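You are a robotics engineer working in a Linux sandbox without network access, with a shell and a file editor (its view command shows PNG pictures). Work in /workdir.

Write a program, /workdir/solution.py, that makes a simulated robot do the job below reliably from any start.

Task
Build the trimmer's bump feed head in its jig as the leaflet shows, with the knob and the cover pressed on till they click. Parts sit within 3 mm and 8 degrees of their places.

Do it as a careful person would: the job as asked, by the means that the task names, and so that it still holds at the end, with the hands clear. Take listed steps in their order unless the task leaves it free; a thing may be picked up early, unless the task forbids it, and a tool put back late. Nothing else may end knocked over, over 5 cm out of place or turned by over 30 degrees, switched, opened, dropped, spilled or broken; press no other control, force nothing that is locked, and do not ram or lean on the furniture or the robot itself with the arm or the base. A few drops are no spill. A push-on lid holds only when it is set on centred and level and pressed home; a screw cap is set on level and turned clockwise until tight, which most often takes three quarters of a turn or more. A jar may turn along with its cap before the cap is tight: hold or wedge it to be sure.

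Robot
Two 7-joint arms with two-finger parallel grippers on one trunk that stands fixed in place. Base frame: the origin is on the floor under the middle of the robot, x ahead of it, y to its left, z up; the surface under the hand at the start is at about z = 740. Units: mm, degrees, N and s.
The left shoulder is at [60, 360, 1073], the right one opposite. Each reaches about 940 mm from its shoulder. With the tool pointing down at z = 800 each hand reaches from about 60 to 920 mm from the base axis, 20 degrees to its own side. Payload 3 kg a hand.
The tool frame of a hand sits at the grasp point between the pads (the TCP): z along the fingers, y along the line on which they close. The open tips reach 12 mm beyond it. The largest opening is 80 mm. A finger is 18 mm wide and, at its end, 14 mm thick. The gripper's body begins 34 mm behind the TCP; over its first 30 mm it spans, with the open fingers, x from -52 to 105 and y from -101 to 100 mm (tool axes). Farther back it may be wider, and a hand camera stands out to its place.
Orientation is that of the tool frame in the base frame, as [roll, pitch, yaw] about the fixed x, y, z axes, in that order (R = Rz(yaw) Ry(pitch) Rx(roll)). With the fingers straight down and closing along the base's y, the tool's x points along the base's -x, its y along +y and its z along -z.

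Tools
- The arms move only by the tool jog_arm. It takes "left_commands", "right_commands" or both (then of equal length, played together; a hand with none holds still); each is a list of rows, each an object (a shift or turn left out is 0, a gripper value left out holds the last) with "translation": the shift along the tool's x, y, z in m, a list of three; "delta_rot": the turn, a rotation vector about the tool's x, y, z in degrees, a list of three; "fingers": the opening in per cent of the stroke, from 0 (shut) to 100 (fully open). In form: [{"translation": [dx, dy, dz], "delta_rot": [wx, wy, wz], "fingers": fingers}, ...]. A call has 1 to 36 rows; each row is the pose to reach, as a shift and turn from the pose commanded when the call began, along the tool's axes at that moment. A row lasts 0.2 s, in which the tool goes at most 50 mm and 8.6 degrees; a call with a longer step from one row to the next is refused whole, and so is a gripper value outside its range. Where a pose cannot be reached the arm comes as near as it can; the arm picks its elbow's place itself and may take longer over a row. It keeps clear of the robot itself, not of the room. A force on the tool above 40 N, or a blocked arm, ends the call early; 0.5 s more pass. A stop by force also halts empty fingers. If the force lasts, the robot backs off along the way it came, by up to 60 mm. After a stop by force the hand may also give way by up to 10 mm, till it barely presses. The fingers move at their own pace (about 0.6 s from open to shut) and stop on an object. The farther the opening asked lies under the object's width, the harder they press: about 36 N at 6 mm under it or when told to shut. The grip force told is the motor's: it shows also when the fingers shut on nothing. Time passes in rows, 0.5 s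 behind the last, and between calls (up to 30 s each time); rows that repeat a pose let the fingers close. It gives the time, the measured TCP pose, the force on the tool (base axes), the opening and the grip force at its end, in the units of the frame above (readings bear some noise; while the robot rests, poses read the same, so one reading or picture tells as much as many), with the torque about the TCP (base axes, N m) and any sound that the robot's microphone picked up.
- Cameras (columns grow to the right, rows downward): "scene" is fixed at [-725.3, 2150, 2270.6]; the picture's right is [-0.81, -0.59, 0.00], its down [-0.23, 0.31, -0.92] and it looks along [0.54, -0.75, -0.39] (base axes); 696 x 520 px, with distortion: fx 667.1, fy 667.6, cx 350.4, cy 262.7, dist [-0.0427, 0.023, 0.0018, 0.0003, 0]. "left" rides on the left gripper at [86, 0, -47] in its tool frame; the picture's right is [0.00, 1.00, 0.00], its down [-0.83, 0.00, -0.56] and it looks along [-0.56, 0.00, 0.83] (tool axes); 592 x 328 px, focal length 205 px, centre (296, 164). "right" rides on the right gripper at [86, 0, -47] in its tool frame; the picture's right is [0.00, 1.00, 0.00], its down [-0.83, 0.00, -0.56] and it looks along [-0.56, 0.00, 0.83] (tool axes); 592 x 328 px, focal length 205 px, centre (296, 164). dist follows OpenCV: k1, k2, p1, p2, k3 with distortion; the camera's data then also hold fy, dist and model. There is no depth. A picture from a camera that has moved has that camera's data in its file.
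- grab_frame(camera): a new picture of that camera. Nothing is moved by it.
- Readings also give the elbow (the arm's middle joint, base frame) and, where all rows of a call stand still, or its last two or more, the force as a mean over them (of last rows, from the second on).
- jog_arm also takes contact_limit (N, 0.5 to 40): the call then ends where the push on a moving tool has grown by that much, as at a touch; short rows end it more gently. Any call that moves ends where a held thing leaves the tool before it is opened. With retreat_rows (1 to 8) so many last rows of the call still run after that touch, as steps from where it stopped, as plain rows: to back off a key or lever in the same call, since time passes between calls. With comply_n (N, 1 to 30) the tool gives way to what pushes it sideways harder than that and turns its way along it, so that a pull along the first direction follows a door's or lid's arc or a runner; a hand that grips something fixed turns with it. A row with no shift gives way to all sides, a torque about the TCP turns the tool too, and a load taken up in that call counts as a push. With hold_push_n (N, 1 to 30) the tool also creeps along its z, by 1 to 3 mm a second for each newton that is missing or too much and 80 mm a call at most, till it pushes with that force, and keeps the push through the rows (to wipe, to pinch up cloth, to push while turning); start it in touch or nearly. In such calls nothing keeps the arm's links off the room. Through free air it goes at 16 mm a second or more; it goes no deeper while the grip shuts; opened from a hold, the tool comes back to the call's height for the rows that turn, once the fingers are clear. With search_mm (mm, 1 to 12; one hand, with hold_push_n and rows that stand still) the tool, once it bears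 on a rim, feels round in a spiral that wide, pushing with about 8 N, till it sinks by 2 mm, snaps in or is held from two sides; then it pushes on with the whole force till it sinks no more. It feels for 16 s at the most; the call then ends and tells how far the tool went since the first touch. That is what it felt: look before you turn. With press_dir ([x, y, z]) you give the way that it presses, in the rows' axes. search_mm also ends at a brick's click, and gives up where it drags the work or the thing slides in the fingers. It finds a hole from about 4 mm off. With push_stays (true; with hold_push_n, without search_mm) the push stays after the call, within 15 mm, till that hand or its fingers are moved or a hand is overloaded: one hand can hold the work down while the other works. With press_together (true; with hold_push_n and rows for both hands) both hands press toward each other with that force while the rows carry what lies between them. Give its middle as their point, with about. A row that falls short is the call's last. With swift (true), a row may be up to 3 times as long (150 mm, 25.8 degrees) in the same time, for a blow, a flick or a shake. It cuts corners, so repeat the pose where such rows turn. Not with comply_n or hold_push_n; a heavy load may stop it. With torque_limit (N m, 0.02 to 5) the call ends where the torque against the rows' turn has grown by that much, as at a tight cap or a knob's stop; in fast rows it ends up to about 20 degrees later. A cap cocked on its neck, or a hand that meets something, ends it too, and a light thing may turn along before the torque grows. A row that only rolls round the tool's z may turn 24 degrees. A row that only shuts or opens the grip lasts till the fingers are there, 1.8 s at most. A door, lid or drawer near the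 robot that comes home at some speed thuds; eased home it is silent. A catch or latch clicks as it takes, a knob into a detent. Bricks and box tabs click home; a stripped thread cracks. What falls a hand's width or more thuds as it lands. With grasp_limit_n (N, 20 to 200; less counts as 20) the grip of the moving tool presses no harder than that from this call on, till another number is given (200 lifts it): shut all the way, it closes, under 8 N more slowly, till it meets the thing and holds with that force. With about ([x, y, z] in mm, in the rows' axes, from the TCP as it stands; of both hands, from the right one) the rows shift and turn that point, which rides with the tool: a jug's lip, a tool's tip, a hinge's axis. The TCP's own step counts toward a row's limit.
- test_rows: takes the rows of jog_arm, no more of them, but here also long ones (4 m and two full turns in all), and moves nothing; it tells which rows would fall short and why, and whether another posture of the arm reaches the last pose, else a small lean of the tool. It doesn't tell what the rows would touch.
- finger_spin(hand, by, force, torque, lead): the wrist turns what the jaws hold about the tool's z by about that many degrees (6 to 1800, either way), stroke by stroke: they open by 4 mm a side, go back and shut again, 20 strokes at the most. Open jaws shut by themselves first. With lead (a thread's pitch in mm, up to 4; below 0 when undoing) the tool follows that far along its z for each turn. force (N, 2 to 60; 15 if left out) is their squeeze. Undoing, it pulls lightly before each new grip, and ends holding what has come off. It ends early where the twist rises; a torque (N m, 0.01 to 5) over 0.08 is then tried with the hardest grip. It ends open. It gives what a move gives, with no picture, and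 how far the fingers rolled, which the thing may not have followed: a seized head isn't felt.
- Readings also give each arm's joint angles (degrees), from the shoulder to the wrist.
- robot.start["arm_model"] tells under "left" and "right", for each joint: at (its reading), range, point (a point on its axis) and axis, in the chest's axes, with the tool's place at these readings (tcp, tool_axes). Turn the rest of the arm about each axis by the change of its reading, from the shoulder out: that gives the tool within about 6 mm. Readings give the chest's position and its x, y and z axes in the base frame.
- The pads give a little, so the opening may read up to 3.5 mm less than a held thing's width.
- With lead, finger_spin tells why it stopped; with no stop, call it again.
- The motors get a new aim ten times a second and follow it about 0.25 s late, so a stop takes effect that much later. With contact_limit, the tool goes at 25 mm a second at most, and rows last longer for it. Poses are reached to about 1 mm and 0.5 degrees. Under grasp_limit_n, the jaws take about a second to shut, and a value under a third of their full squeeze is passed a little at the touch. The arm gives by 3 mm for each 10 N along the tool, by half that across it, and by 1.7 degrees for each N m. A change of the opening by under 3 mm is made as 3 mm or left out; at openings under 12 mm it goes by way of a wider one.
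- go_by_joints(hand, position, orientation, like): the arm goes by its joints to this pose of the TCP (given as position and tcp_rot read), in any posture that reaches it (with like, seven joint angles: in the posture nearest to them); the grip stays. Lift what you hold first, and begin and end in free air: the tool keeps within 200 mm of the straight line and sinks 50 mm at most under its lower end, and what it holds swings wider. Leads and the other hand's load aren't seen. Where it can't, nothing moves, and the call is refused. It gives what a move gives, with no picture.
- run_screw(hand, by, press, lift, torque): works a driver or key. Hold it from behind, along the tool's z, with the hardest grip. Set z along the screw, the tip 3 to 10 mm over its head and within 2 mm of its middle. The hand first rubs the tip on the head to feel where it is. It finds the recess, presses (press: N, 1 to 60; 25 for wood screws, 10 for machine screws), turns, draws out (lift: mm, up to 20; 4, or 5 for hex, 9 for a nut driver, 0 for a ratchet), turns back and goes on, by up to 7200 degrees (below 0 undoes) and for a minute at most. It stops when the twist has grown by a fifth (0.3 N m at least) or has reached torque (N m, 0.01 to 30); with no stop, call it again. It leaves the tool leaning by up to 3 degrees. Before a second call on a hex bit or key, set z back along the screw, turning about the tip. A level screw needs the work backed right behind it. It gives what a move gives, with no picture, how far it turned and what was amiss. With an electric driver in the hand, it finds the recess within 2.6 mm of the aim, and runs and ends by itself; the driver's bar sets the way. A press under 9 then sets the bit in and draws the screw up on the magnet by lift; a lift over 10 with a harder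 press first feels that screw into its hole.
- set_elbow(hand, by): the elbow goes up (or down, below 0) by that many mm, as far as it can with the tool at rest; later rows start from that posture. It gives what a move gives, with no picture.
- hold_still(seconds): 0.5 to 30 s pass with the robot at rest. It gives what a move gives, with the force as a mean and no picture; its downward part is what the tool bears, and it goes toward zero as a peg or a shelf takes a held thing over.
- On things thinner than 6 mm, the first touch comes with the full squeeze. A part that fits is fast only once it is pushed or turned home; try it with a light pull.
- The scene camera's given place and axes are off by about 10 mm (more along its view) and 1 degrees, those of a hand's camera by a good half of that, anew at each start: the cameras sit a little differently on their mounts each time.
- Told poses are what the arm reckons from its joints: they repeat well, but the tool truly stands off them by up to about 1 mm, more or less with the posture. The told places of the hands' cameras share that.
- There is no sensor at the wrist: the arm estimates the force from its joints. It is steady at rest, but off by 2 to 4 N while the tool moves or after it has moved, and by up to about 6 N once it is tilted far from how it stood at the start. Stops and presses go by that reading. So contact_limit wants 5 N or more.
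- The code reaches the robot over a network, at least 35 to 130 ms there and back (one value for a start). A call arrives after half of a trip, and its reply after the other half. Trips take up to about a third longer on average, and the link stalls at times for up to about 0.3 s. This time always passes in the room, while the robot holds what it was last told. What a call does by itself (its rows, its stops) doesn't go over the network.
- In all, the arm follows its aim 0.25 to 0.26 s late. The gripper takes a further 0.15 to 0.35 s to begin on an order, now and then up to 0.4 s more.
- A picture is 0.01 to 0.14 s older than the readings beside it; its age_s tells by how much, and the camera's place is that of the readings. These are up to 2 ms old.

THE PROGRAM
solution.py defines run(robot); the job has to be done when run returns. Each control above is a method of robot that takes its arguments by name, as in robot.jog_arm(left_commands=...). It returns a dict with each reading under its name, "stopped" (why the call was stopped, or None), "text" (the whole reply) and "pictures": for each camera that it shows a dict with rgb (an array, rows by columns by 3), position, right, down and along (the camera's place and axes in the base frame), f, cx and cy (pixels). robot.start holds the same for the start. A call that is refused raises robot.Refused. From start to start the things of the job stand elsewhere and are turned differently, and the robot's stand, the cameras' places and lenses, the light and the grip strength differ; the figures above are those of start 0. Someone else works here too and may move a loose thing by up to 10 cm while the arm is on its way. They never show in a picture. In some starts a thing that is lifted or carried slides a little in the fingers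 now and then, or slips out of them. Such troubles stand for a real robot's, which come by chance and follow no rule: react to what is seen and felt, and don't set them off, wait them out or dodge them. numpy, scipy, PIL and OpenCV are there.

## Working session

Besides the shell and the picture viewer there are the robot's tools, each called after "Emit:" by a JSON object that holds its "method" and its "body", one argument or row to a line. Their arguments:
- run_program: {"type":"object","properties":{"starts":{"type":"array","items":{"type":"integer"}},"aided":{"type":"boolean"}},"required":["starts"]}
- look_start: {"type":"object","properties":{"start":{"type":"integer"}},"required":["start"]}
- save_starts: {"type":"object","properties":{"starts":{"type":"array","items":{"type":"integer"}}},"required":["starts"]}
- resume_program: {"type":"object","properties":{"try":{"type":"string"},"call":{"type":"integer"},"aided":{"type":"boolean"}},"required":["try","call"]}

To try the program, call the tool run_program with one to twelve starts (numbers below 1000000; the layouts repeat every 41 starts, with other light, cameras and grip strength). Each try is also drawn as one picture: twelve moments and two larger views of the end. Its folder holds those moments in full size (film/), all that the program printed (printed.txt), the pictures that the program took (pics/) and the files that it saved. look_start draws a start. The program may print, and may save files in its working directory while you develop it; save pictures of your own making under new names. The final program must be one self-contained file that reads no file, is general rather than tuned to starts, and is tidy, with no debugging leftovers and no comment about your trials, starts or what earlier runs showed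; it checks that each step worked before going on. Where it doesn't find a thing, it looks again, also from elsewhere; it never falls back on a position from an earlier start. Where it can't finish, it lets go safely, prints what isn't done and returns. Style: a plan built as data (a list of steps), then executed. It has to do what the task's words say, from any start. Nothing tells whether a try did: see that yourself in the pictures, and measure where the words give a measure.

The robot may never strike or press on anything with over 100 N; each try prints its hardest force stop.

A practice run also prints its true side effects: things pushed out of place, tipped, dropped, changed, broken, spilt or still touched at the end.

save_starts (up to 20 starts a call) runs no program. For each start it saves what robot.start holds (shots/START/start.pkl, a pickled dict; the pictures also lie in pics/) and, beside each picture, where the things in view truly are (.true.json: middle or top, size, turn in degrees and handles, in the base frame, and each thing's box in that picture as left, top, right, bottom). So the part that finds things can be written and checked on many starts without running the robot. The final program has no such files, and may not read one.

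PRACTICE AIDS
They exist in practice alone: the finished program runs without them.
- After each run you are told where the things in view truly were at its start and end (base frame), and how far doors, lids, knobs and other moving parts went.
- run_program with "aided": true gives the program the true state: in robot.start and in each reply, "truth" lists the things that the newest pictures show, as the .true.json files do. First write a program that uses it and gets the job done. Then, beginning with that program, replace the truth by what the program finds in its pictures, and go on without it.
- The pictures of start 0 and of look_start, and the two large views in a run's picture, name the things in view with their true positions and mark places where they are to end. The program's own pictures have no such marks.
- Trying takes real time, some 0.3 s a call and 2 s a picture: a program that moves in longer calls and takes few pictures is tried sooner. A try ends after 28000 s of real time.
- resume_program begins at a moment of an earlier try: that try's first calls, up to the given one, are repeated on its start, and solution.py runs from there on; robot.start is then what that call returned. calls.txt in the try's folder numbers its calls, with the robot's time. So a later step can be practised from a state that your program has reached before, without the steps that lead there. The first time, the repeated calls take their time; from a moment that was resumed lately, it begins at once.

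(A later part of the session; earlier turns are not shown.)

```bash
cd /workdir && cat src/a_geometry.py src/c_vision.py src/d_models.py
```

```text
"""Builds the trimmer's bump feed head in its jig, in the order of the leaflet.

Lengths are in mm, angles in degrees, poses are 4 x 4 matrices in the base frame.
"""
import contextlib
import copy
import itertools
import re
from dataclasses import dataclass, field, replace

import cv2
import numpy as np
from scipy import ndimage
from scipy.spatial.transform import Rotation

TABLE = 740.0
SIDES = ("left", "right")


class Trouble(Exception):
    """Something did not work this time."""


class Moved(Trouble):
    """A part is not where it was last seen."""


class NoWay(Trouble):
    """An arm has no free way to where it should go, and has not moved."""


# ---------------------------------------------------------------- geometry

def shift(x=0.0, y=0.0, z=0.0):
    pose = np.eye(4)
    pose[:3, 3] = x, y, z
    return pose


def turn(axes, *angles):
    pose = np.eye(4)
    pose[:3, :3] = Rotation.from_euler(axes, [angles], degrees=True).as_matrix()[0]
    return pose


def nudge(pose, by):
    """The pose shifted by by[:3] and turned about its own origin by by[3:], in base axes."""
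    moved = pose.copy()
    moved[:3, :3] = Rotation.from_rotvec(by[3:6], degrees=True).as_matrix() @ pose[:3, :3]
    moved[:3, 3] += by[:3]
    return moved


def apply(pose, points):
    """Points carried by one pose or by a stack of poses."""
    return points @ np.swapaxes(pose[..., :3, :3], -1, -2) + pose[..., None, :3, 3]


def fingers_down(yaw=0.0, lean=0.0):
    """The tool's turn; at yaw 0 its camera looks ahead, and a lean points the fingers ahead."""
    return turn("yz", 180 - lean, yaw)


def heading(pose):
    return np.degrees(np.arctan2(pose[1, 0], pose[0, 0]))


def tilt(pose):
    return np.degrees(np.arccos(np.clip(pose[2, 2], -1, 1)))


def grid(*axes):
    return np.array(list(itertools.product(*axes)), float)


def span(reach, step):
    count = int(round(reach / step))
    return np.arange(-count, count + 1) * float(step)


def unit(vectors):
    return vectors / (np.linalg.norm(vectors, axis=-1, keepdims=True) + 1e-9)


def inv(pose):
    return np.linalg.inv(pose)


class Solid:
    """A box (size: its half widths), or a cylinder or hexagon (size: its radius), from z0 to z1.

    A cylinder may be bored, and slit so far to both sides of its y axis.
    """

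    def __init__(self, kind, size, z0, z1, at=np.eye(4), bore=0.0, slit=0.0):
        self.kind, self.size, self.bore, self.slit = kind, size, bore, slit
        self.half = (z1 - z0) / 2
        self.pose = at @ shift(z=z0 + self.half)
        self.extent = np.array([*size, self.half] if kind == "box" else [size, size, self.half])

    def moved(self, pose):
        return Solid(self.kind, self.size, -self.half, self.half, pose @ self.pose, self.bore, self.slit)

    def distance(self, points):
        """Signed distance from the surface."""
        x, y, z = np.moveaxis(np.abs((points - self.pose[:3, 3]) @ self.pose[:3, :3]), -1, 0)
        if self.kind == "box":
            x, y = x - self.size[0], y - self.size[1]
            side = np.where((x > 0) & (y > 0), np.hypot(x, y), np.maximum(x, y))
        elif self.kind == "hexagon":
            side = np.maximum(y, 0.866 * x + 0.5 * y) - 0.866 * self.size
        else:
            radius = np.hypot(x, y)
            side = np.maximum(radius - self.size, self.bore - radius if self.bore else -np.inf)
            side = np.maximum(side, self.slit - x if self.slit else -np.inf)
        z = z - self.half
        return np.where((side > 0) & (z > 0), np.hypot(side, z), np.maximum(side, z))

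    def corners(self):
        return apply(self.pose, grid(*[(-1, 1)] * 3) * self.extent)

    def edges(self, step, eye=None):
        """Points along the edges and the edges' directions; for an eye, a cylinder's outline too."""
        up, lines, uprights = np.array([0, 0, self.half]), [], []
        if self.kind == "round":
            for radius in filter(None, (self.size, self.bore)):
                angle = np.linspace(0, 2 * np.pi, max(8, int(6.3 * radius / step)), endpoint=False)
                ring = np.c_[np.cos(angle), np.sin(angle), 0 * angle]
                lines += [(radius * ring + end, np.cross([0, 0, 1], ring)) for end in (up, -up)]
            if eye is not None:
                x, y, _ = (eye - self.pose[:3, 3]) @ self.pose[:3, :3]
                if np.hypot(x, y) > self.size:
                    angle = np.arctan2(y, x) + np.arccos(self.size / np.hypot(x, y)) * np.array([1, -1])
                    uprights = self.size * np.c_[np.cos(angle), np.sin(angle), 0 * angle]
        else:
            angle = np.radians(np.arange(0, 360, 60))
            uprights = (self.extent * [(1, 1, 0), (-1, 1, 0), (-1, -1, 0), (1, -1, 0)] if self.kind == "box"
                        else self.size * np.c_[np.cos(angle), np.sin(angle), 0 * angle])
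            for a, b in zip(uprights, np.roll(uprights, 1, 0)):
                lines += [segment(a + end, b + end, step) for end in (up, -up)]
        lines += [segment(foot - up, foot + up, step) for foot in uprights]
        points, directions = join(lines)
        kept = np.abs(points[:, 0]) >= self.slit
        return apply(self.pose, points[kept]), directions[kept] @ self.pose[:3, :3].T


def segment(a, b, step):
    count = int(round(np.linalg.norm(b - a) / step))
    return a + (np.arange(count)[:, None] + 0.5) / max(count, 1) * (b - a), np.tile(unit(b - a), (count, 1))


def join(lines):
    return np.vstack([line[0] for line in lines]), np.vstack([line[1] for line in lines])


def placed(solids, pose):
    return [solid.moved(pose) for solid in solids]


def distance(solids, points, within=60.0):
    """Each point's distance from the nearest solid, told exactly up to `within`."""
    nearest = np.full(points.shape[:-1], within)
    if points.size:
        flat = points.reshape(-1, 3)
        low, high = flat.min(0) - within, flat.max(0) + within
        for solid in solids:
            reach = np.abs(solid.pose[:3, :3]) @ solid.extent
            if np.all(solid.pose[:3, 3] + reach > low) and np.all(solid.pose[:3, 3] - reach < high):
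                nearest = np.minimum(nearest, solid.distance(points))
    return nearest
from b_motion import *  # DEV


# ---------------------------------------------------------------- pictures

class View:
    """One picture of a hand camera. That camera's pictures share the correction of its mount and colours."""

    def __init__(self, picture, tool, opening, mount, gain=1.0):
        self.rgb = np.asarray(picture["rgb"], np.float32) * np.float32(gain)
        self.told = shift(*picture["position"])
        self.told[:3, :3] = Rotation.from_matrix(np.c_[picture["right"], picture["down"], picture["along"]]).as_matrix()
        self.focus, self.centre = picture["f"], np.array([picture["cx"], picture["cy"]]) - 0.5
        self.tool, self.mount = tool, mount
        self.fingers = placed(finger_solids(opening), tool)
        self.fields = {}
        self.blocked = self.covered([], 3).astype(np.float32)

    def from_hand(self, squash):
        """The same picture in the tool's frame, for a thing that the fingers squash to this share of its width."""
        view = copy.copy(self)
        view.told = np.diag([1, squash, 1, 1]) @ inv(self.tool) @ self.told
        view.fingers, view.tool = placed(self.fingers, inv(self.tool)), np.eye(4)
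        return view

    def camera(self, mount=None):
        return self.told @ nudge(np.eye(4), self.mount if mount is None else mount)

    def eye(self):
        return self.camera()[:3, 3]

    def pixel(self, point):
        """The width of a pixel at that point."""
        return max((point - self.eye()) @ self.told[:3, 2], 30) / self.focus

    def project(self, points, mount=None):
        """Columns and rows; far outside the picture for what lies behind the camera."""
        camera = self.camera(mount)
        local = (points - camera[:3, 3]) @ camera[:3, :3]
        return local[..., :2] * (self.focus / np.maximum(local[..., 2:], 1e-2)) + self.centre

    def covered(self, solids, grow):
        """The pixels that the solids or the fingers take up."""
        mask = np.zeros(self.rgb.shape[:2], np.uint8)
        for solid in [*solids, *self.fingers]:
            points = solid.edges(max(solid.extent.max() / 12, 1))[0]
            pixels = self.project(np.vstack([points, solid.corners()]) if solid.kind == "box" else points)
            pixels = pixels[np.abs(pixels).max(1) < 4000]
            if len(pixels) > 2:
                cv2.fillConvexPoly(mask, cv2.convexHull(np.round(pixels).astype(np.int32)), 1)
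        return cv2.dilate(mask, cv2.getStructuringElement(cv2.MORPH_ELLIPSE, (2 * grow + 1,) * 2)) > 0

    def tint(self, *weights):
        """How far each pixel's colour leans to this mix of red, green and blue, whatever its brightness."""
        smooth = cv2.GaussianBlur(self.rgb, (0, 0), 0.8)
        return smooth @ np.float32(weights) / (smooth.mean(2) + 15)

    def edge_field(self, blur):
        """Edge direction as a doubled angle, near 1 in length on a clear edge and near 0 on a plain surface."""
        if blur not in self.fields:
            smooth = np.log(cv2.GaussianBlur(self.rgb, (0, 0), blur) + 30)
            across, down = (cv2.Sobel(smooth, cv2.CV_32F, *order, scale=1 / 8) for order in ((1, 0), (0, 1)))
            energy = (across ** 2 + down ** 2).sum(2)
            floor = 6 * np.percentile(energy, 30) + 0.0004 / blur ** 2
            ridge = cv2.dilate(energy, np.ones((2 * int(blur + 0.5) + 1,) * 2, np.uint8))
            doubled = np.dstack([(across ** 2 - down ** 2).sum(2), 2 * (across * down).sum(2)])
            self.fields[blur] = doubled / (ridge + floor)[..., None]
        return self.fields[blur]

    def shows(self, points, solids):
        """Which points are in the picture, and not behind the solids or the fingers."""
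        pixels = self.project(points)
        seen = np.all((pixels > 3) & (pixels < np.array(self.rgb.shape[1::-1]) - 4), 1)
        seen &= lookup(self.blocked, pixels) == 0
        rays = unit(self.eye() - points[seen])[:, None] * np.geomspace(0.7, 120, 26)[:, None]
        seen[seen] = distance(solids, points[seen, None] + rays, 0.0).min(1) > -0.15
        return seen

    def traced(self, points, directions, solids):
        """Those points of some lines that this view shows, and the lines' normals in the picture."""
        seen = self.shows(points, solids)
        points, directions = points[seen], directions[seen]
        along = self.project(points + 0.1 * directions) - self.project(points)
        kept = np.linalg.norm(along, axis=1) * np.linalg.norm(points - self.eye(), axis=1) > 0.02 * self.focus
        return points[kept], unit(along[kept])[:, ::-1] * [-1, 1]

    def outline(self, solids, spacing, others=()):
        """The solids' edges, traced with points so many pixels apart."""
        lines = [solid.edges(spacing * self.pixel(solid.pose[:3, 3]), self.eye()) for solid in solids]
        return self.traced(*join(lines), [*solids, *others])

    def agreement(self, points, normals, blur):
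        """From -1 to 1: how well the picture's edges at the points lie across the normals."""
        doubled = np.c_[normals[:, 0] ** 2 - normals[:, 1] ** 2, 2 * normals[:, 0] * normals[:, 1]]
        return (lookup(self.edge_field(blur), self.project(points)) * doubled).sum(-1)

    def nearest_edges(self, points, normals, reach):
        """For each point the pixel of the best edge along its normal, and from 0 to 1 how clear that edge is."""
        pixels, steps = self.project(points), span(reach + 1.5, 0.25)
        lines = pixels[:, None] + steps[:, None] * normals[:, None]
        profile = sum(lookup(self.rgb, lines + aside * normals[:, None, ::-1] * [1, -1], cv2.INTER_CUBIC)
                      for aside in (-1, 0, 1)) / 3
        slope = np.linalg.norm(profile[:, 4:] - profile[:, :-4], axis=2) / (profile.mean((1, 2))[:, None] + 30)
        steps, rows = steps[2:-2], np.arange(len(points))[:, None]
        summit = ndimage.maximum_filter1d(slope, 5) == slope
        summit[:, :3] = summit[:, -3:] = False
        merit = summit * np.sqrt(slope) * np.exp(-0.5 * (steps / (0.7 * reach)) ** 2)
        window = np.clip(merit.argmax(1), 3, len(steps) - 4)[:, None] + np.arange(-3, 4)
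        crest = slope[rows, window]
        weights = crest - crest.min(1, keepdims=True) + 1e-9
        offsets = (weights * steps[window]).sum(1) / weights.sum(1)
        clearness = summit.any(1) * crest[:, 3] ** 2 / (crest[:, 3] ** 2 + 0.08 ** 2)
        return pixels + offsets[:, None] * normals, clearness


def lookup(image, pixels, how=cv2.INTER_LINEAR):
    """The image's values at any array of pixel places, 0 outside it."""
    flat = pixels.reshape(-1, 2).astype(np.float32)
    rows = np.pad(flat, ((0, 1024 - len(flat) % 1024), (0, 0))).reshape(-1, 1024, 2)
    values = cv2.remap(image.astype(np.float32, copy=False), rows, None, how)
    return values.reshape(-1, *image.shape[2:])[:len(flat)].reshape(pixels.shape[:-1] + image.shape[2:])


def top_map(views, images, weights, cells):
    """The views' images laid on the cells and averaged, and the weight that each cell got."""
    total = count = 0
    for view, image, weight in zip(views, images, weights):
        pixels = view.project(cells)
        total, count = total + lookup(image * weight, pixels), count + lookup(weight, pixels)
    return total / np.maximum(count, 1e-3), count


# ---------------------------------------------------------------- fitting models to pictures

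FLAT, RAISED, TILTING, ANY_WAY = (0, 1, 5), (0, 1, 2, 5), (0, 1, 2, 3, 4), range(6)
MOUNT_DOUBT = np.array([4, 4, 9, 0.6, 0.6, 0.6])


def score(views, model, pose, others=(), blur=1.0):
    """The mean agreement of the pictures with the model's edges."""
    votes = np.concatenate([view.agreement(*view.outline(placed(model, pose), 2.5, others), blur) for view in views])
    return votes.sum() / (len(votes) + 20)


def scan(views, model, poses, offsets, others=(), blur=1.5):
    """Tries each pose at each offset; gives for each pose the best score and place, the best first."""
    results = []
    for pose in poses:
        total, count = np.zeros(len(offsets)), 20
        for view in views:
            points, normals = view.outline(placed(model, pose), 2.5 * blur, others)
            total += view.agreement(points + offsets[:, None], normals, blur).sum(1)
            count += len(points)
        results.append((total.max() / count, shift(*offsets[total.argmax()]) @ pose))
    return sorted(results, key=lambda result: -result[0])


def fit(views, model, pose, free, reaches=(3, 2, 1.5), others=(), mount=None):
    """Moves the model in its free ways till its edges lie on the pictures'; corrects a camera's mount as well."""
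    free = [*free, *range(6, 6 if mount is None else 12)]
    for reach in reaches:
        matches = []
        for view in views:
            points, normals = view.outline(placed(model, pose), 3, others)
            if len(points):
                matches.append((view, apply(inv(pose), points), normals, *view.nearest_edges(points, normals, reach)))
        if not matches:
            break

        def misses(change):
            return np.concatenate([((view.project(apply(nudge(pose, change), local), view.mount + change[6:]) - found)
                                    * normals).sum(1) for view, local, normals, found, _ in matches])

        missed, clearness = misses(np.zeros(12)), np.concatenate([match[-1] for match in matches])
        rates = np.array([(misses(0.01 * axis) - missed) / 0.01 for axis in np.eye(12)[free]])
        stiffness = np.r_[np.full(6, 0.05), 10 / MOUNT_DOUBT ** 2][free]
        held = np.r_[np.zeros(6), np.zeros(6) if mount is None else mount][free]
        change = np.zeros(12)
        for softness in np.geomspace(reach, max(reach / 4, 0.5), 8):
            weighted = rates * clearness / (1 + ((missed + change[free] @ rates) / softness) ** 2)
            change[free] = -np.linalg.solve(weighted @ rates.T + np.diag(stiffness), weighted @ missed + stiffness * held)
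        pose = nudge(pose, change)
        if mount is not None:
            mount += change[6:]
    return pose
from c_vision import *  # DEV


# ---------------------------------------------------------------- the kit

def rounds(*sizes, at=np.eye(4)):
    return [Solid("round", radius, z0, z1, at) for radius, z0, z1 in sizes]


def mirrored(size, z0, z1, x, y):
    return [Solid("box", size, z0, z1, shift(*at)) for at in {(x, y), (-x, y), (x, -y), (-x, -y)}]


# The kit's frame has its origin on the table under the housing, and x points to the leaflet.
BOARD = [Solid("box", (100, 240), 2, 14, shift(20))]
FIXTURES = [*rounds((34, 14, 30), (21, 30, 34), at=shift(50, -180)), *rounds((15.3, 14, 18), at=shift(-30, -105)),
            *rounds((8.2, 14, 36), at=shift(-35, 95)), *rounds((9, 14, 22), at=shift(65, 95)),
            *rounds((11.2, 14, 20), at=shift(55, 180)), Solid("box", (33, 33), 14, 26),
            *(Solid("box", (12.6, 7.6), 14, 17.3, shift(-35, y)) for y in (150, 205))]
HOUSING = [Solid("round", 46, 27, 58.5, bore=43, slit=13), *rounds((43, 28, 31), (9.5, 31, 40.3)),
           *mirrored((3.6, 1.4), 27, 58, 9.95, 44), *mirrored((6.35, 1.4), 27, 40.5, 0, 44),
           *mirrored((2.7, 1.4), 43, 57, 46.7, 12.2)]

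# A part's frame has its origin in the part's middle, and the kit's axes once the part is fitted.
BOLT = [Solid("hexagon", 7.5, 5.5, 16), *rounds((3.9, -16, 5.5))]
EYELET = [*mirrored((9, 1.1), -9, 9.2, 0, 3.05), Solid("box", (6, 1.95), -9, 9),
          *rounds((2.6, -4.15, 4.15), at=turn("x", 90))]
SPRING = [Solid("round", 12.5, -13, 13, bore=10.5)]
SPOOL = rounds((37, -18.3, -16.5), (34.7, -16.5, 1.7), (37, 1.7, 4.1), (17, 4.1, 18.2))
KNOB = rounds((26, -13.2, -10.4), (21.9, -10.4, 8.9), (19.5, 8.9, 12.8))
COVER = [Solid("round", 46, 1.2, 2.8, bore=23), Solid("round", 27.8, 2.8, 13.7, bore=23),
         *mirrored((1.45, 10.2), -13.5, 2.8, 47.75, 0)]

# The leaflet is a tent card; its frame has its origin at the middle of its front foot.
SHEET = turn("y", 27)
LEAFLET = [Solid("box", (2, 212), 0, 299, SHEET @ shift(1)), Solid("box", (2, 212), 0, 273, shift(193) @ turn("y", -12.5)),
           Solid("box", (25, 205), 0, 190, shift(135)), Solid("box", (96, 212), 0, 3, shift(97))]
```

```bash
cd /workdir && cat src/i_grips.py; cat dev/show.py dev/rep.py dev/build.py
```

```text
from h_bench import *  # DEV


# ---------------------------------------------------------------- choosing grips

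HOVER = 45.0
BODY = cloud(PALM, 13)
SWEPT_BODY = np.vstack([BODY, BODY - [0, 0, HOVER]])
UP = np.array([0, 0, 1.0])


@dataclass
class Grip:
    hold: np.ndarray  # the part's pose in the tool frame
    tool: np.ndarray  # the tool's pose as it takes the part
    widths: tuple  # the least and the most that the part measures between the pads
    opening: float
    cost: float
    slant: np.ndarray  # the part's turn as it is let go,
    rest: np.ndarray  # and once it has settled


@dataclass
class Move:
    """Taking a part with one grip, and bringing it to its seat or to a better place to take it from."""

    cost: float
    side: str = None
    grip: Grip = None
    goal: np.ndarray = None
    joints: tuple = ()
    fitting: bool = False


def pad_place(faces, axes, floors):
    """Where a tool with these axes has most of the faces under its pads, its tips over the floors, and how much."""
    middle, along = np.array([0, 0, np.mean(faces.heights)]), span(10, 1)
    depth = np.full(len(along), -3.0)
    for up, level in floors:
        rise, _, sink = up @ axes
        depth = np.minimum(depth, (up @ middle + along * rise - 9 * abs(rise) - level) / -sink - 12)
    origins = middle + along[:, None] * axes[:, 0] + depth[:, None] * axes[:, 2]
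    face = grid(np.linspace(-faces.half, faces.half, 5), np.linspace(*faces.heights, 14))
    face = face @ np.array([np.cross(axes[:, 1], UP), UP])
    x, _, z = np.moveaxis((face - origins[:, None]) @ axes, -1, 0)
    covered = ramp(np.minimum(9.5 - np.abs(x), np.minimum(12.5 - z, z + 6.5)), 0, 2).mean(1) * np.ptp(faces.heights)
    best = np.argmax(covered - 0.04 * np.abs(along))
    return origins[best], covered[best]


def grips(item, fitting):
    """All the ways to hold the item for fitting it, or for standing it upright elsewhere."""
    kind, found, bottom = item.kind, [], lowest(item.kind, item.pose)
    lying = 45 < tilt(item.pose) < 135
    for flip, faces in itertools.product(kind.flips, kind.faces[:1] if fitting else kind.faces):
        pose = item.pose @ flip
        if tilt(pose) > (45 if fitting else 135):
            continue
        for yaw, lean, share in grid(np.r_[faces.yaws, np.add(faces.yaws, 180)] - 90,
                                     span(30, 5) if fitting else span(70, 2.5 if lying else 10),
                                     (0, 0.5, 0.75, 1) if lying else (0,)):
            tool = fingers_down(yaw, lean)
            way = pose[2, :3] @ tool[:3, :3]
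            if way[2] > -0.5 or abs(way[1]) > (0.2 if lying else 0.5):
                continue
            slant = nudge(np.eye(4), np.r_[0, 0, 0, tool[:3, 1] * np.sign(lean) * share * faces.slant])
            foot = lowest(kind, slant)
            goal_floor = (slant[2, :3], kind.tips if fitting or kind.paint else foot + 2.5)
            tool[:3, 3], covered = pad_place(faces, tool[:3, :3], [(pose[2, :3], bottom + 1.4 - pose[2, 3]), goal_floor])
            headroom = np.inf if fitting else apply(slant @ tool, BODY)[:, 2].min() - foot
            if covered > 2.5 and headroom > -8:
                cost = 10 / covered + 2.5 * share ** 2 + (lean / (15 if fitting else 45)) ** 2 + 3 * ramp(headroom, 10, 2)
                found.append(Grip(inv(tool), pose @ tool, (faces.width,) * 2, faces.width + (14 if kind.paint else 10),
                                  cost, slant, np.eye(4)))
    return found


def tight_grips(item):
    """Any way to get hold of a small part where there is little room, to put it down elsewhere just as it is."""
    kind, found, middle = item.kind, [], item.pose[:3, 3]
    lie, points = shift(*-middle) @ item.pose, apply(item.pose, kind.skin[0])
    bottom, top = points[:, 2].min(), points[:, 2].max()
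    thickest = (item.pose @ [0, 0, np.mean(kind.faces[0].heights), 1])[:3]
    square = heading(item.pose @ turn("y", 90 * (tilt(item.pose) > 45)))
    for yaw, lean, roll in grid(range(0, 360, 15), range(-50, 31, 10), (-10, 0, 10)):
        tool = fingers_down(square + yaw, -lean) @ turn("x", roll)
        along, across, down = tool[:3, :3].T
        for aside, tips in itertools.product((-6, 0, 6), (bottom + 1.4, top - 4.5)):
            tip = thickest + aside * along
            spread = (points - tip)[np.abs((points - tip) @ along) < 11] @ across
            tip = tip + (spread.max() + spread.min()) / 2 * across
            tip[2] = tips + 9 * abs(along[2]) + (np.ptp(spread) / 2 + 12) * abs(across[2])
            if tip[2] - 9 * abs(along[2]) < top - 3.4:
                pose = shift(*(tip - 12 * down)) @ tool
                cost = (1 + (abs((yaw + 45) % 90 - 45) / 20) ** 2 + (lean / 30) ** 2 + abs(roll) / 5 + abs(aside) / 4
                        + 2 * (tips > bottom + 2))
                found.append(Grip(inv(pose) @ item.pose, pose, (7, np.ptp(spread)), np.ceil(np.ptp(spread)) + 6,
                                  cost, lie, lie))
    return found


def tool_costs(bench, side, tools, openings, item):
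    """The best joints for each tool pose near the table, and its cost; without openings the fingers don't count."""
    things = bench.things(item)
    _, first, back = np.unique(np.c_[tools.reshape(-1, 16) * ([20, 20, 20, 1] * 4), openings].round(), True, True, axis=0)
    tools, openings = tools[first], openings[first]
    joints, costs = np.zeros((len(tools), 7)), np.zeros(len(tools))
    for opening in set(openings) - {0}:
        tips = cloud(finger_solids(opening), 6)
        points = apply(tools[openings == opening], np.vstack([tips, tips - [0, 0, 20]]))
        room = distance(things, points + 3 * UP).min(1)
        costs[openings == opening] = np.where((distance(things, points).min(1) < 0.2) | (room < 1.8), np.inf,
                                              4 * np.exp((1.8 - np.maximum(room, 0)) / 1.5))
    free = np.isfinite(costs)
    joints[free], more = bench.rig.postures(side, tools[free], SWEPT_BODY, things, 3.5)
    costs[free] += more
    return joints[back.ravel()], costs[back.ravel()]


def seat_goals(bench, side, item, seat):
    goals = [bench.housing[side] @ seat @ turn("z", yaw) for yaw in range(0, 360, item.kind.period or 20)]
    return np.array(goals), np.zeros(len(goals))


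def spot_goals(bench, side, item, rest):
    """Places on the floor for the item to rest in this way, and the cost of taking it up again from each."""
    goals = np.array([shift(*spot) @ turn("z", yaw) for spot in bench.free_spots(item) for yaw in range(0, 360, 30)])
    if not len(goals):
        raise Trouble(f"there is no free place for the {item.kind.name}")
    resting = Item(item.kind, shift(z=-lowest(item.kind, rest)) @ rest, 1)
    choices = [grip for grip in grips(resting, tilt(rest) < 45) if apply(grip.tool, BODY)[:, 2].min() > 5]
    choices = sorted(choices, key=lambda grip: grip.cost)[:8]
    _, costs = tool_costs(bench, side, (goals[:, None] @ np.array([grip.tool for grip in choices])).reshape(-1, 4, 4),
                          np.tile([grip.opening for grip in choices], len(goals)), item)
    return goals, np.minimum(costs.reshape(len(goals), -1).min(1) / 3, 6) + np.linspace(0, 1, len(goals))


def best_move(bench, side, item, choices, seat):
    """The best of these grips for bringing the item to its seat or, without one, to a free place."""
    best, fitting = Move(np.inf), seat is not None
    joints, costs = tool_costs(bench, side, np.array([grip.tool for grip in choices]),
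                               np.array([grip.opening for grip in choices]), item)
    costs += [grip.cost for grip in choices]
    order = np.argsort(costs)[:min(np.isfinite(costs).sum(), 400 if fitting else 60)]
    if not len(order):
        return best
    goals, tolls = seat_goals(bench, side, item, seat) if fitting else spot_goals(bench, side, item, choices[0].rest)
    for k in order:
        if costs[k] + 1 > best.cost:
            break
        grip = choices[k]
        poses = goals if fitting else goals @ shift(z=-lowest(item.kind, grip.slant)) @ grip.slant
        postures, ends = tool_costs(bench, side, poses @ inv(grip.hold),
                                    np.full(len(goals), 0 if fitting else grip.opening), item)
        end = np.argmin(ends + tolls)
        if costs[k] + ends[end] + tolls[end] < best.cost:
            best = Move(costs[k] + ends[end] + tolls[end], side, grip, poses[end], (joints[k], postures[end]), fitting)
    return best


def choose_move(bench, item, seat, sides):
    """The best way to the seat for one of these arms; failing a good one, the way to a better place."""
    upright = not 45 < tilt(item.pose) < 135
    ways = [(lambda: grips(item, True), seat, 0)] if seat is not None else []
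    ways += [(lambda: grips(item, False), None, 4 + 20 * (item.stood and upright))]
    ways += [(lambda: tight_grips(item), None, 11 + 20 * item.stood)] if item.kind.skin else []
    best = Move(np.inf)
    for make_grips, goal, toll in ways:
        choices = make_grips() if best.cost > toll + 6 else []
        for side in sides:
            if choices and best.cost > toll + 7:
                move = best_move(bench, side, item, choices, goal)
                move.cost += toll + 2.5 * (side != item.side)
                print('   move', side, toll, round(move.cost, 1))  # DEV
                best = min(best, move, key=lambda move: move.cost)
    return best
from data import *
from j_job import *
def run_log(name):
    f=sorted(glob.glob(f'/workdir/runs/*{name}/data.pkl'))[-1]; log=pickle.load(open(f,'rb'))
    for e in log:
        e['pic']['rgb']=cv2.imdecode(e['pic']['rgb'],1); e['view']=View(e['pic'],e['tool'],e['gap'],e['mount'],e['gains'][e['side']])
    return log
def dots(v,sets,zoom=2):
    im=cv2.resize(np.clip(v.rgb,0,255).astype(np.uint8),None,fx=zoom,fy=zoom,interpolation=cv2.INTER_CUBIC)
    for solids,others,col in sets:
        for u in v.project(v.outline(solids,4,others)[0]):
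            q=(u+.5)*zoom-.5; cv2.circle(im,(int(q[0]*4),int(q[1]*4)),4,col,-1,cv2.LINE_AA,2)
    return im
if __name__=='__main__':
    log=run_log(sys.argv[1]); ims=[]
    for e in log:
        if any(e['tag'].startswith(t) for t in sys.argv[2].split(',')):
            v=e['view']; sets=[]
            if 'hold' in e and len(sys.argv)>3:
                k=KINDS[e['tag'].split()[1]]; part=placed(k.model,e['tool']@e['hold']); sets=[(part,[],(255,0,0)),(placed(HOUSING,e['housing']),part,(0,255,0))]
            im=dots(v,sets)[:,300:900].copy(); cv2.putText(im,e['tag'],(5,20),0,.7,(255,255,0),2); ims.append(im)
    sheet(ims[:6],3,'show')
import sys,glob,re
for d in sorted(glob.glob(f'/workdir/runs/{sys.argv[1]}_*'),key=lambda d:int(d.split('start')[1])):
    out=[]; s=int(d.split('start')[1])
    try: L=open(d+'/log.txt').read().splitlines()
    except OSError: print(d,'no log'); continue
    for l in L:
        w=re.sub(r'^\[\d+ t\d+\] +','',l).split()
        if not w: continue
        if w[0]=='=====': out.append('|')
        elif w[0]=='prepared': out.append(f"{w[1][:3]}:{w[2][0]}{'' if w[3]=='fit' else 'S'}{'' if float(w[4])<6 else '('+w[4]+')'}")
        elif w[0]=='sunk': out.append(f'{float(w[1]):.0f}' if abs(float(w[1]))>1.5 else '.')
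        elif w[0]=='felt': out.append('F')
        elif w[0]=='pushed': out.append('c' if w[2]!='0' else 'NOCLICK'+w[1])
        elif w[0]=='pressed' and abs(float(w[1]))>1.4: out.append('P'+w[1])
        elif w[0]=='again': out.append('AGAIN')
        elif w[0]=='survey': out.append('SURVEY'+w[1][0])
        elif w[0]=='!!!': out.append('<'+l.split(': ',1)[-1][:70]+'>')
        elif w[0]=='STOPPED': out.append('STOP:'+l.split(': ',1)[-1][:28])
        elif w[0]=='HEARD' and 'snap' not in l: out.append(l.split('heard: ')[1][:-2].upper())
        elif w[0]=='Traceback': out.append('CRASH')
    print(s,f'({s%41})',' '.join(out),L[-1])
import sys,glob,re
dev='dev' in sys.argv[1:]
def conv(l):
    if '# DEV' not in l: return l
    return l.replace('print(','dprint(') if dev and not re.match(r'from [a-z]_\w+ import',l) else ''
text='\n\n'.join(''.join(map(conv,open(n))).strip('\n')+'\n' for n in sorted(glob.glob('/workdir/src/[a-z]_*.py')))
text=re.sub(r'\n{4,}','\n\n\n',text); text=re.sub(r'\n{3,}(?=    )','\n\n',text)
if dev: text=text.replace('\nTABLE = ','''
np.set_printoptions(suppress=True,linewidth=200)
import builtins
LOGFILE=open('log.txt','w')
def dprint(*a): builtins.print(*a,file=LOGFILE,flush=True)
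def print(*a): dprint('!!!',*a); builtins.print(*a)
TABLE = ''',1)
open('/workdir/solution.py','w').write(text)
compile(text,'s','exec'); print(len(text.splitlines()),'lines')
```

```bash
cd /workdir && sed -n '/press the knob/,$p' runs/021_start0/log.txt | cut -c1-220; echo; sed -n '/press the cover/,$p' runs/021_start26/log.txt | cut -c1-220; echo; sed -n '/press the cover/,$p' runs/021_start8/log.txt | cut -c1-220; cat runs/021_start11/log.txt | cut -c1-200
```

```text
[252 t479] ===== press the knob on
   made out knob 0.63 [ 631.3 -230.9  767.5] 0 0
   move right 0 1.3
[262 t493] prepared knob right fit 1.3 tool [-180.   -0.   75.] TRUE-est [-0.3 -1.1 -0.5] yaw -150.0 tilt 0 (est yaw 0.0 tilt 0.2)
   confirm 0.47
[269 t510] gripped 42.3 off [-0.2  0.3 -0.8] TRUE-est [-0.2 -1.1  0.7] yaw -150.0 tilt 0 (est yaw 0.0 tilt 0.2)
[273 t514] in hand [-1.1 -0.5  0.8] [ 0.  0. -0.] 0.45 TRUE-est [ 0.3 -0.2  0.6] yaw -110.0 tilt 0 (est yaw 40.1 tilt 0.1)
[273 t514] housing [-0.  -1.5  0. ] -1.4 0.21 TRUE-est [-2.3  0.6 -0.5] yaw -90.0 tilt 0 (est yaw -1.2 tilt 0.0)
[275 t519]    sunk -0.5 off [-0.1 -1. ] TRUE-est [-0.1 -0.2  1.2] yaw -111.0 tilt 0 (est yaw 38.8 tilt 0.0)
      HEARD jog_arm ['heard: snap']
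[276 t521] pushed -1.8 1 TRUE-est [ 1.4 -0.  -0.3] yaw -111.0 tilt 0 (est yaw 38.8 tilt 0.0)
[281 t529] pressed 0.5 TRUE-est [ 1.4 -0.  -0.3] yaw -111.0 tilt 0 (est yaw 38.8 tilt 0.0)
[282 t531] ===== press the cover on
   made out cover 0.42 [ 743.4 -198.5  769.6] 2 -180
   move right 0 1.8
[288 t539] prepared cover right fit 1.8 tool [ 180.    2. -150.] TRUE-est [ 0.6 -0.5 -0.6] yaw -90.0 tilt 0 (est yaw -180.0 tilt 1.6)
   confirm 0.4
[294 t549] gripped 52.5 off [-0.  -0.3 -0.2] TRUE-est [ 0.1 -1.9  0.4] yaw -90.0 tilt 0 (est yaw -180.0 tilt 1.6)
[298 t554] in hand [-0.3 -1.3 -0.3] [ 0.  -0.   2.4] 0.42 TRUE-est [-0.4 -0.9 -0.1] yaw -93.0 tilt 2 (est yaw 176.4 tilt 0.0)
[298 t554] housing [0.6 1.  0. ] 0.4 0.15 TRUE-est [-2.9  0.7 -0.5] yaw -90.0 tilt 0 (est yaw -0.8 tilt 0.0)
!!! To press the cover on, it tries again: the housing is not where it was.
[303 t563] put down 0.4 TRUE-est [1.2 0.2 0.5] yaw -179.0 tilt 0 (est yaw 90.0 tilt 0.0)
[305 t566] let go TRUE-est [ 1.2  0.2 -0.5] yaw -179.0 tilt 0 (est yaw 90.0 tilt 0.0)
   made out cover 0.57 [495.1 -19.8 754. ] 0 91
   move right 0 1.4
[311 t575] prepared cover right fit 1.4 tool [180.  -0. 121.] TRUE-est [-0.1 -0.2 -1. ] yaw -179.0 tilt 0 (est yaw 90.7 tilt 0.2)
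   confirm 0.5
[318 t591] gripped 52.1 off [ 0.2 -0.1 -0.2] TRUE-est [-0.1 -1.2 -0.1] yaw -180.0 tilt 0 (est yaw 90.7 tilt 0.2)
      STOPPED go_by_joints stopped (right hand): the held thing left the tool; the commanded pose is now the measured one
!!! To press the cover on, it tries again: the right arm did not get where it was sent: stopped (right hand): the held thing left the tool; the commanded pose is now the measured one.
[324 t605] gap 0.0
!!! To press the cover on, it tries again: the cover is not in the fingers.
   peak 0.59 [537. -14. 756.]
   made out cover 0.52 [535.7 -12.8 753.9] 0 106
   made out cover 0.61 [536.2 -12.4 754.1] 0 105
   move right 0 1.3
[367 t675] prepared cover right fit 1.3 tool [180.  -0. 135.] TRUE-est [-0.2 -0.6 -1.1] yaw -165.0 tilt 0 (est yaw 105.2 tilt 0.2)
   confirm 0.47
[373 t686] gripped 52.5 off [-0.2  0.1  0.1] TRUE-est [-0.2 -0.6 -0.1] yaw -165.0 tilt 0 (est yaw 105.2 tilt 0.2)
[377 t692] in hand [ 0.8 -1.  -0.4] [0.  0.  2.6] 0.44 TRUE-est [-0.2 -0.5 -0.5] yaw -94.0 tilt 0 (est yaw 176.0 tilt 0.1)
[377 t692] housing [0.8 1.1 0. ] -1.3 0.18 TRUE-est [-3.1  0.5 -0.5] yaw -90.0 tilt 0 (est yaw -2.5 tilt 0.0)
!!! To press the cover on, it tries again: the housing is not where it was.
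[382 t701] put down 0.8 TRUE-est [ 2.2 -0.8  0.5] yaw 180.0 tilt 0 (est yaw 90.0 tilt 0.0)
[384 t704] let go TRUE-est [ 2.2 -0.8 -0.5] yaw 180.0 tilt 0 (est yaw 90.0 tilt 0.0)
   made out cover 0.57 [495.3 -20.8 754.1] 0 90
   move right 0 1.3
[391 t714] prepared cover right fit 1.3 tool [180.   0. 120.] TRUE-est [ 0.7 -0.2 -1.1] yaw 180.0 tilt 0 (est yaw 89.8 tilt 0.2)
   confirm 0.48
[398 t729] gripped 52.1 off [ 0.7  0.5 -0. ] TRUE-est [ 0.6 -0.2 -0.1] yaw 180.0 tilt 0 (est yaw 89.8 tilt 0.2)
[402 t736] in hand [ 0.6 -0.4 -0.4] [-0.   0.  -0.6] 0.44 TRUE-est [ 0.3 -0.8 -1. ] yaw -91.0 tilt 0 (est yaw 179.0 tilt 0.1)
[402 t736] housing [0.6 1.  0. ] -2.0 0.18 TRUE-est [-2.9  0.7 -0.5] yaw -90.0 tilt 0 (est yaw -3.2 tilt 0.0)
!!! To press the cover on, it tries again: the housing is not where it was.
[409 t749] put down 7.7 TRUE-est [1.2 0.2 0.5] yaw 86.0 tilt 0 (est yaw 0.0 tilt 0.0)
[411 t751] let go TRUE-est [ 1.2  0.2 -0.5] yaw 86.0 tilt 0 (est yaw 0.0 tilt 0.0)
   made out cover 0.61 [495.1 -19.7 753.8] 0 176
   move right 0 1.3
[417 t760] prepared cover right fit 1.3 tool [180.  -0.  26.] TRUE-est [-0.1 -0.3 -0.8] yaw 86.0 tilt 0 (est yaw 176.0 tilt 0.2)
   confirm 0.52
[424 t774] gripped 52.5 off [ 0.1 -0.2 -0.4] TRUE-est [-0.  -1.3  0.1] yaw 86.0 tilt 0 (est yaw 176.0 tilt 0.2)
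[429 t783] in hand [-0.1 -1.1 -0.4] [-0.  -0.  -0.2] 0.43 TRUE-est [-0.1 -0.2 -0.4] yaw -91.0 tilt 0 (est yaw -0.9 tilt 0.1)
[429 t783] housing [0.8 1.1 0. ] -0.4 0.16 TRUE-est [-3.1  0.5 -0.5] yaw -90.0 tilt 0 (est yaw -1.6 tilt 0.0)
!!! To press the cover on, it tries again: the housing is not where it was.
[434 t791] put down 1.1 TRUE-est [ 0.2 -0.8  0.5] yaw -93.0 tilt 0 (est yaw 0.0 tilt 0.0)
[436 t794] let go TRUE-est [ 0.2  0.2 -0.5] yaw -93.0 tilt 0 (est yaw 0.0 tilt 0.0)
   made out cover 0.58 [494.1 -19.9 754.1] 0 177
   move right 0 1.3
[442 t800] prepared cover right fit 1.3 tool [-180.   -0.   27.] TRUE-est [-0.1 -0.1 -1.1] yaw -93.0 tilt 0 (est yaw 176.9 tilt 0.1)
   confirm 0.49
[449 t815] gripped 52.1 off [ 0.7 -0.5 -0.5] TRUE-est [-0.1 -1.1 -0. ] yaw -93.0 tilt 0 (est yaw 176.9 tilt 0.1)
[454 t824] in hand [ 0.2 -0.9  0.3] [-0.   0.   0.1] 0.45 TRUE-est [-0.1 -0.7 -0.9] yaw 89.0 tilt 0 (est yaw -1.2 tilt 0.1)
[454 t824] housing [-0.7  1.3  0. ] 1.1 0.15 TRUE-est [-1.6  0.3 -0.5] yaw -90.0 tilt 0 (est yaw -0.1 tilt 0.0)
!!! To press the cover on, it tries again: the housing is not where it was.
[459 t832] put down -0.0 TRUE-est [0.2 0.2 0.5] yaw 89.0 tilt 0 (est yaw 0.0 tilt 0.0)
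[461 t835] let go TRUE-est [ 0.2  0.2 -0.5] yaw 89.0 tilt 0 (est yaw 0.0 tilt 0.0)
   made out cover 0.56 [493.7 -19.9 753.9] 0 180
   move right 0 1.4
[467 t843] prepared cover right fit 1.4 tool [-180.    0.   15.] TRUE-est [ 0.3 -0.1 -0.9] yaw 89.0 tilt 0 (est yaw 179.5 tilt 0.1)
   confirm 0.46
[474 t858] gripped 52.1 off [-0.8 -0.3 -0. ] TRUE-est [ 0.3 -1.2  0.1] yaw 89.0 tilt 0 (est yaw 179.5 tilt 0.1)
      STOPPED go_by_joints stopped (right hand): the held thing left the tool; the commanded pose is now the measured one
!!! To press the cover on, it tries again: the right arm did not get where it was sent: stopped (right hand): the held thing left the tool; the commanded pose is now the measured one.
   peak 0.56 [573. -11. 756.]
   made out cover 0.51 [574.6 -11.9 754.7] 2 115
   made out cover 0.57 [575.  -11.4 754.3] 2 115
   move right 0 1.4
[517 t923] prepared cover right fit 1.4 tool [179.   1. 145.] TRUE-est [-0.  -0.6 -0.3] yaw 25.0 tilt 2 (est yaw 115.1 tilt 1.7)
   confirm 0.52
[523 t935] gripped 52.1 off [ 0.2 -0.2  0.1] TRUE-est [-0.  -0.6 -0.3] yaw 25.0 tilt 2 (est yaw 115.1 tilt 1.7)
[527 t940] in hand [ 0.1 -0.6 -0. ] [-0.   0.   0.2] 0.43 TRUE-est [-0.4 -0.7 -0.9] yaw 88.0 tilt 0 (est yaw 178.4 tilt 0.0)
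[527 t940] housing [0.9 1.2 0. ] -1.2 0.17 TRUE-est [-3.1  0.4 -0.5] yaw -90.0 tilt 0 (est yaw -2.4 tilt 0.0)
!!! To press the cover on, it tries again: the housing is not where it was.
!!! Stopped: it did not work in any attempt. Not done: press the cover on.
[533 t952] put down 0.7 TRUE-est [ 1.2 -1.8  0.5] yaw -90.0 tilt 0 (est yaw 0.0 tilt 0.0)
[535 t955] let go TRUE-est [ 1.2 -1.8 -0.5] yaw -90.0 tilt 0 (est yaw 0.0 tilt 0.0)
[537 t961] end

[238 t419] ===== press the cover on
   made out cover 0.58 [ 745.4 -150.2  768.8] 0 -180
   move right 0 1.8
[244 t426] prepared cover right fit 1.8 tool [-180.   -0.  150.] TRUE-est [-0.4  0.2  0.2] yaw -90.0 tilt 0 (est yaw -179.9 tilt 0.2)
   confirm 0.52
[251 t441] gripped 52.4 off [0.  0.1 0.1] TRUE-est [-0.4  0.2  1.2] yaw -90.0 tilt 0 (est yaw -179.9 tilt 0.2)
[255 t446] in hand [-0.7 -0.   0.1] [ 0.  -0.   0.1] 0.44 TRUE-est [-1.4  0.4  0.8] yaw -90.0 tilt 0 (est yaw -179.7 tilt 0.1)
[255 t446] housing [0.5 0.2 0. ] -0.2 0.34 TRUE-est [-0.6  0.2  0.7] yaw -90.0 tilt 0 (est yaw 0.1 tilt 0.0)
[257 t453]    sunk 2.0 off [-0.3  0.2] TRUE-est [-1.   0.4  1. ] yaw -90.0 tilt 0 (est yaw 180.0 tilt 0.1)
      HEARD jog_arm ['heard: snap']
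[258 t455] pushed 0.5 1 TRUE-est [-0.6  0.2  2. ] yaw -90.0 tilt 0 (est yaw -179.9 tilt 0.0)
[263 t463] pressed 1.9 TRUE-est [-0.6  0.2  2. ] yaw -90.0 tilt 0 (est yaw -179.9 tilt 0.0)
[266 t469] end

[299 t526] ===== press the cover on
   made out cover 0.54 [ 572.6 -246.3  762.5] 8 4
   move right 0 1.8
[306 t536] prepared cover right fit 1.8 tool [-176.    8. -146.] TRUE-est [-0.6  0.3 -2.5] yaw 94.0 tilt 8 (est yaw 3.9 tilt 8.5)
   confirm 0.48
[312 t547] gripped 52.6 off [-0.8 -0.3  0.2] TRUE-est [ 0.5 -0.8 -2.5] yaw 94.0 tilt 9 (est yaw 3.9 tilt 8.5)
[316 t551] in hand [ 0.  -0.1  0.3] [-0.  -0.  -0.8] 0.41 TRUE-est [-0.2  0.6 -2.1] yaw 91.0 tilt 1 (est yaw 0.8 tilt 0.1)
[316 t551] housing [0.1 0.1 0. ] 0.0 0.33 TRUE-est [ 0.1  0.8 -2.1] yaw -90.0 tilt 0 (est yaw -0.0 tilt 0.0)
[318 t556]    sunk 2.4 off [0.4 0.4] TRUE-est [-0.3  0.4 -2.3] yaw 90.0 tilt 0 (est yaw -0.0 tilt 0.2)
      HEARD jog_arm ['heard: snap']
[319 t558] pushed -2.2 1 TRUE-est [ 0.1  0.8 -0.8] yaw 89.0 tilt 0 (est yaw -0.0 tilt 0.0)
[324 t567] pressed -0.4 TRUE-est [ 0.1 -0.2 -0.8] yaw 89.0 tilt 0 (est yaw -0.0 tilt 0.0)
[327 t572] end
kit 1.77 0.42
leaflet 0.31
calibrated right [-3.3  6.2 -6.8 -0.4 -0.6  0.4] [693.5 -69.5 740.7] 0.0 0.53
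calibrated left [ 1.9  2.  -6.2 -0.7 -0.3 -0.1] [694.2 -68.1 738.8] 0.3 0.24
!!! Stopped: the left camera can't make out the housing. Not done: put the bolt into its socket; put an eyelet into the left slot; put an eyelet into the right slot; put the spring over the boss; put 
[76 t103] end
```

```bash
cd /workdir/dev && python3 show.py 021_start0 "aim cover,aim knob" x; ls ../runs/021_start26 ../runs/021_start26/film; tail -14 ../runs/021_start26/calls.txt | cut -c1-250; tail -10 ../runs/021_start8/calls.txt | cut -c1-250
```

```text
../runs/021_start26:
calls.txt
data.pkl
film
film.png
log.txt
pics
printed.txt
solution.py

../runs/021_start26/film:
00_0s.png
01_25s.png
02_46s.png
03_72s.png
04_97s.png
05_144s.png
06_180s.png
07_217s.png
08_270s.png
09_337s.png
10_399s.png
11_469s.png
253 443.7 s go_by_joints
254 445.8 s go_by_joints
255 445.9 s grab_frame
256 448.7 s jog_arm
257 452.7 s jog_arm
258 454.7 s jog_arm
259 456.8 s jog_arm
260 458.4 s jog_arm
261 460.2 s jog_arm
262 461.0 s jog_arm
263 463.4 s jog_arm
264 464.9 s jog_arm
265 466.9 s go_by_joints
266 468.9 s go_by_joints
318 556.2 s jog_arm
319 558.1 s jog_arm
320 559.5 s jog_arm
321 561.0 s jog_arm
322 563.5 s jog_arm
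323 564.3 s jog_arm
324 566.8 s jog_arm
325 568.1 s jog_arm
326 570.1 s go_by_joints
327 571.9 s go_by_joints
```

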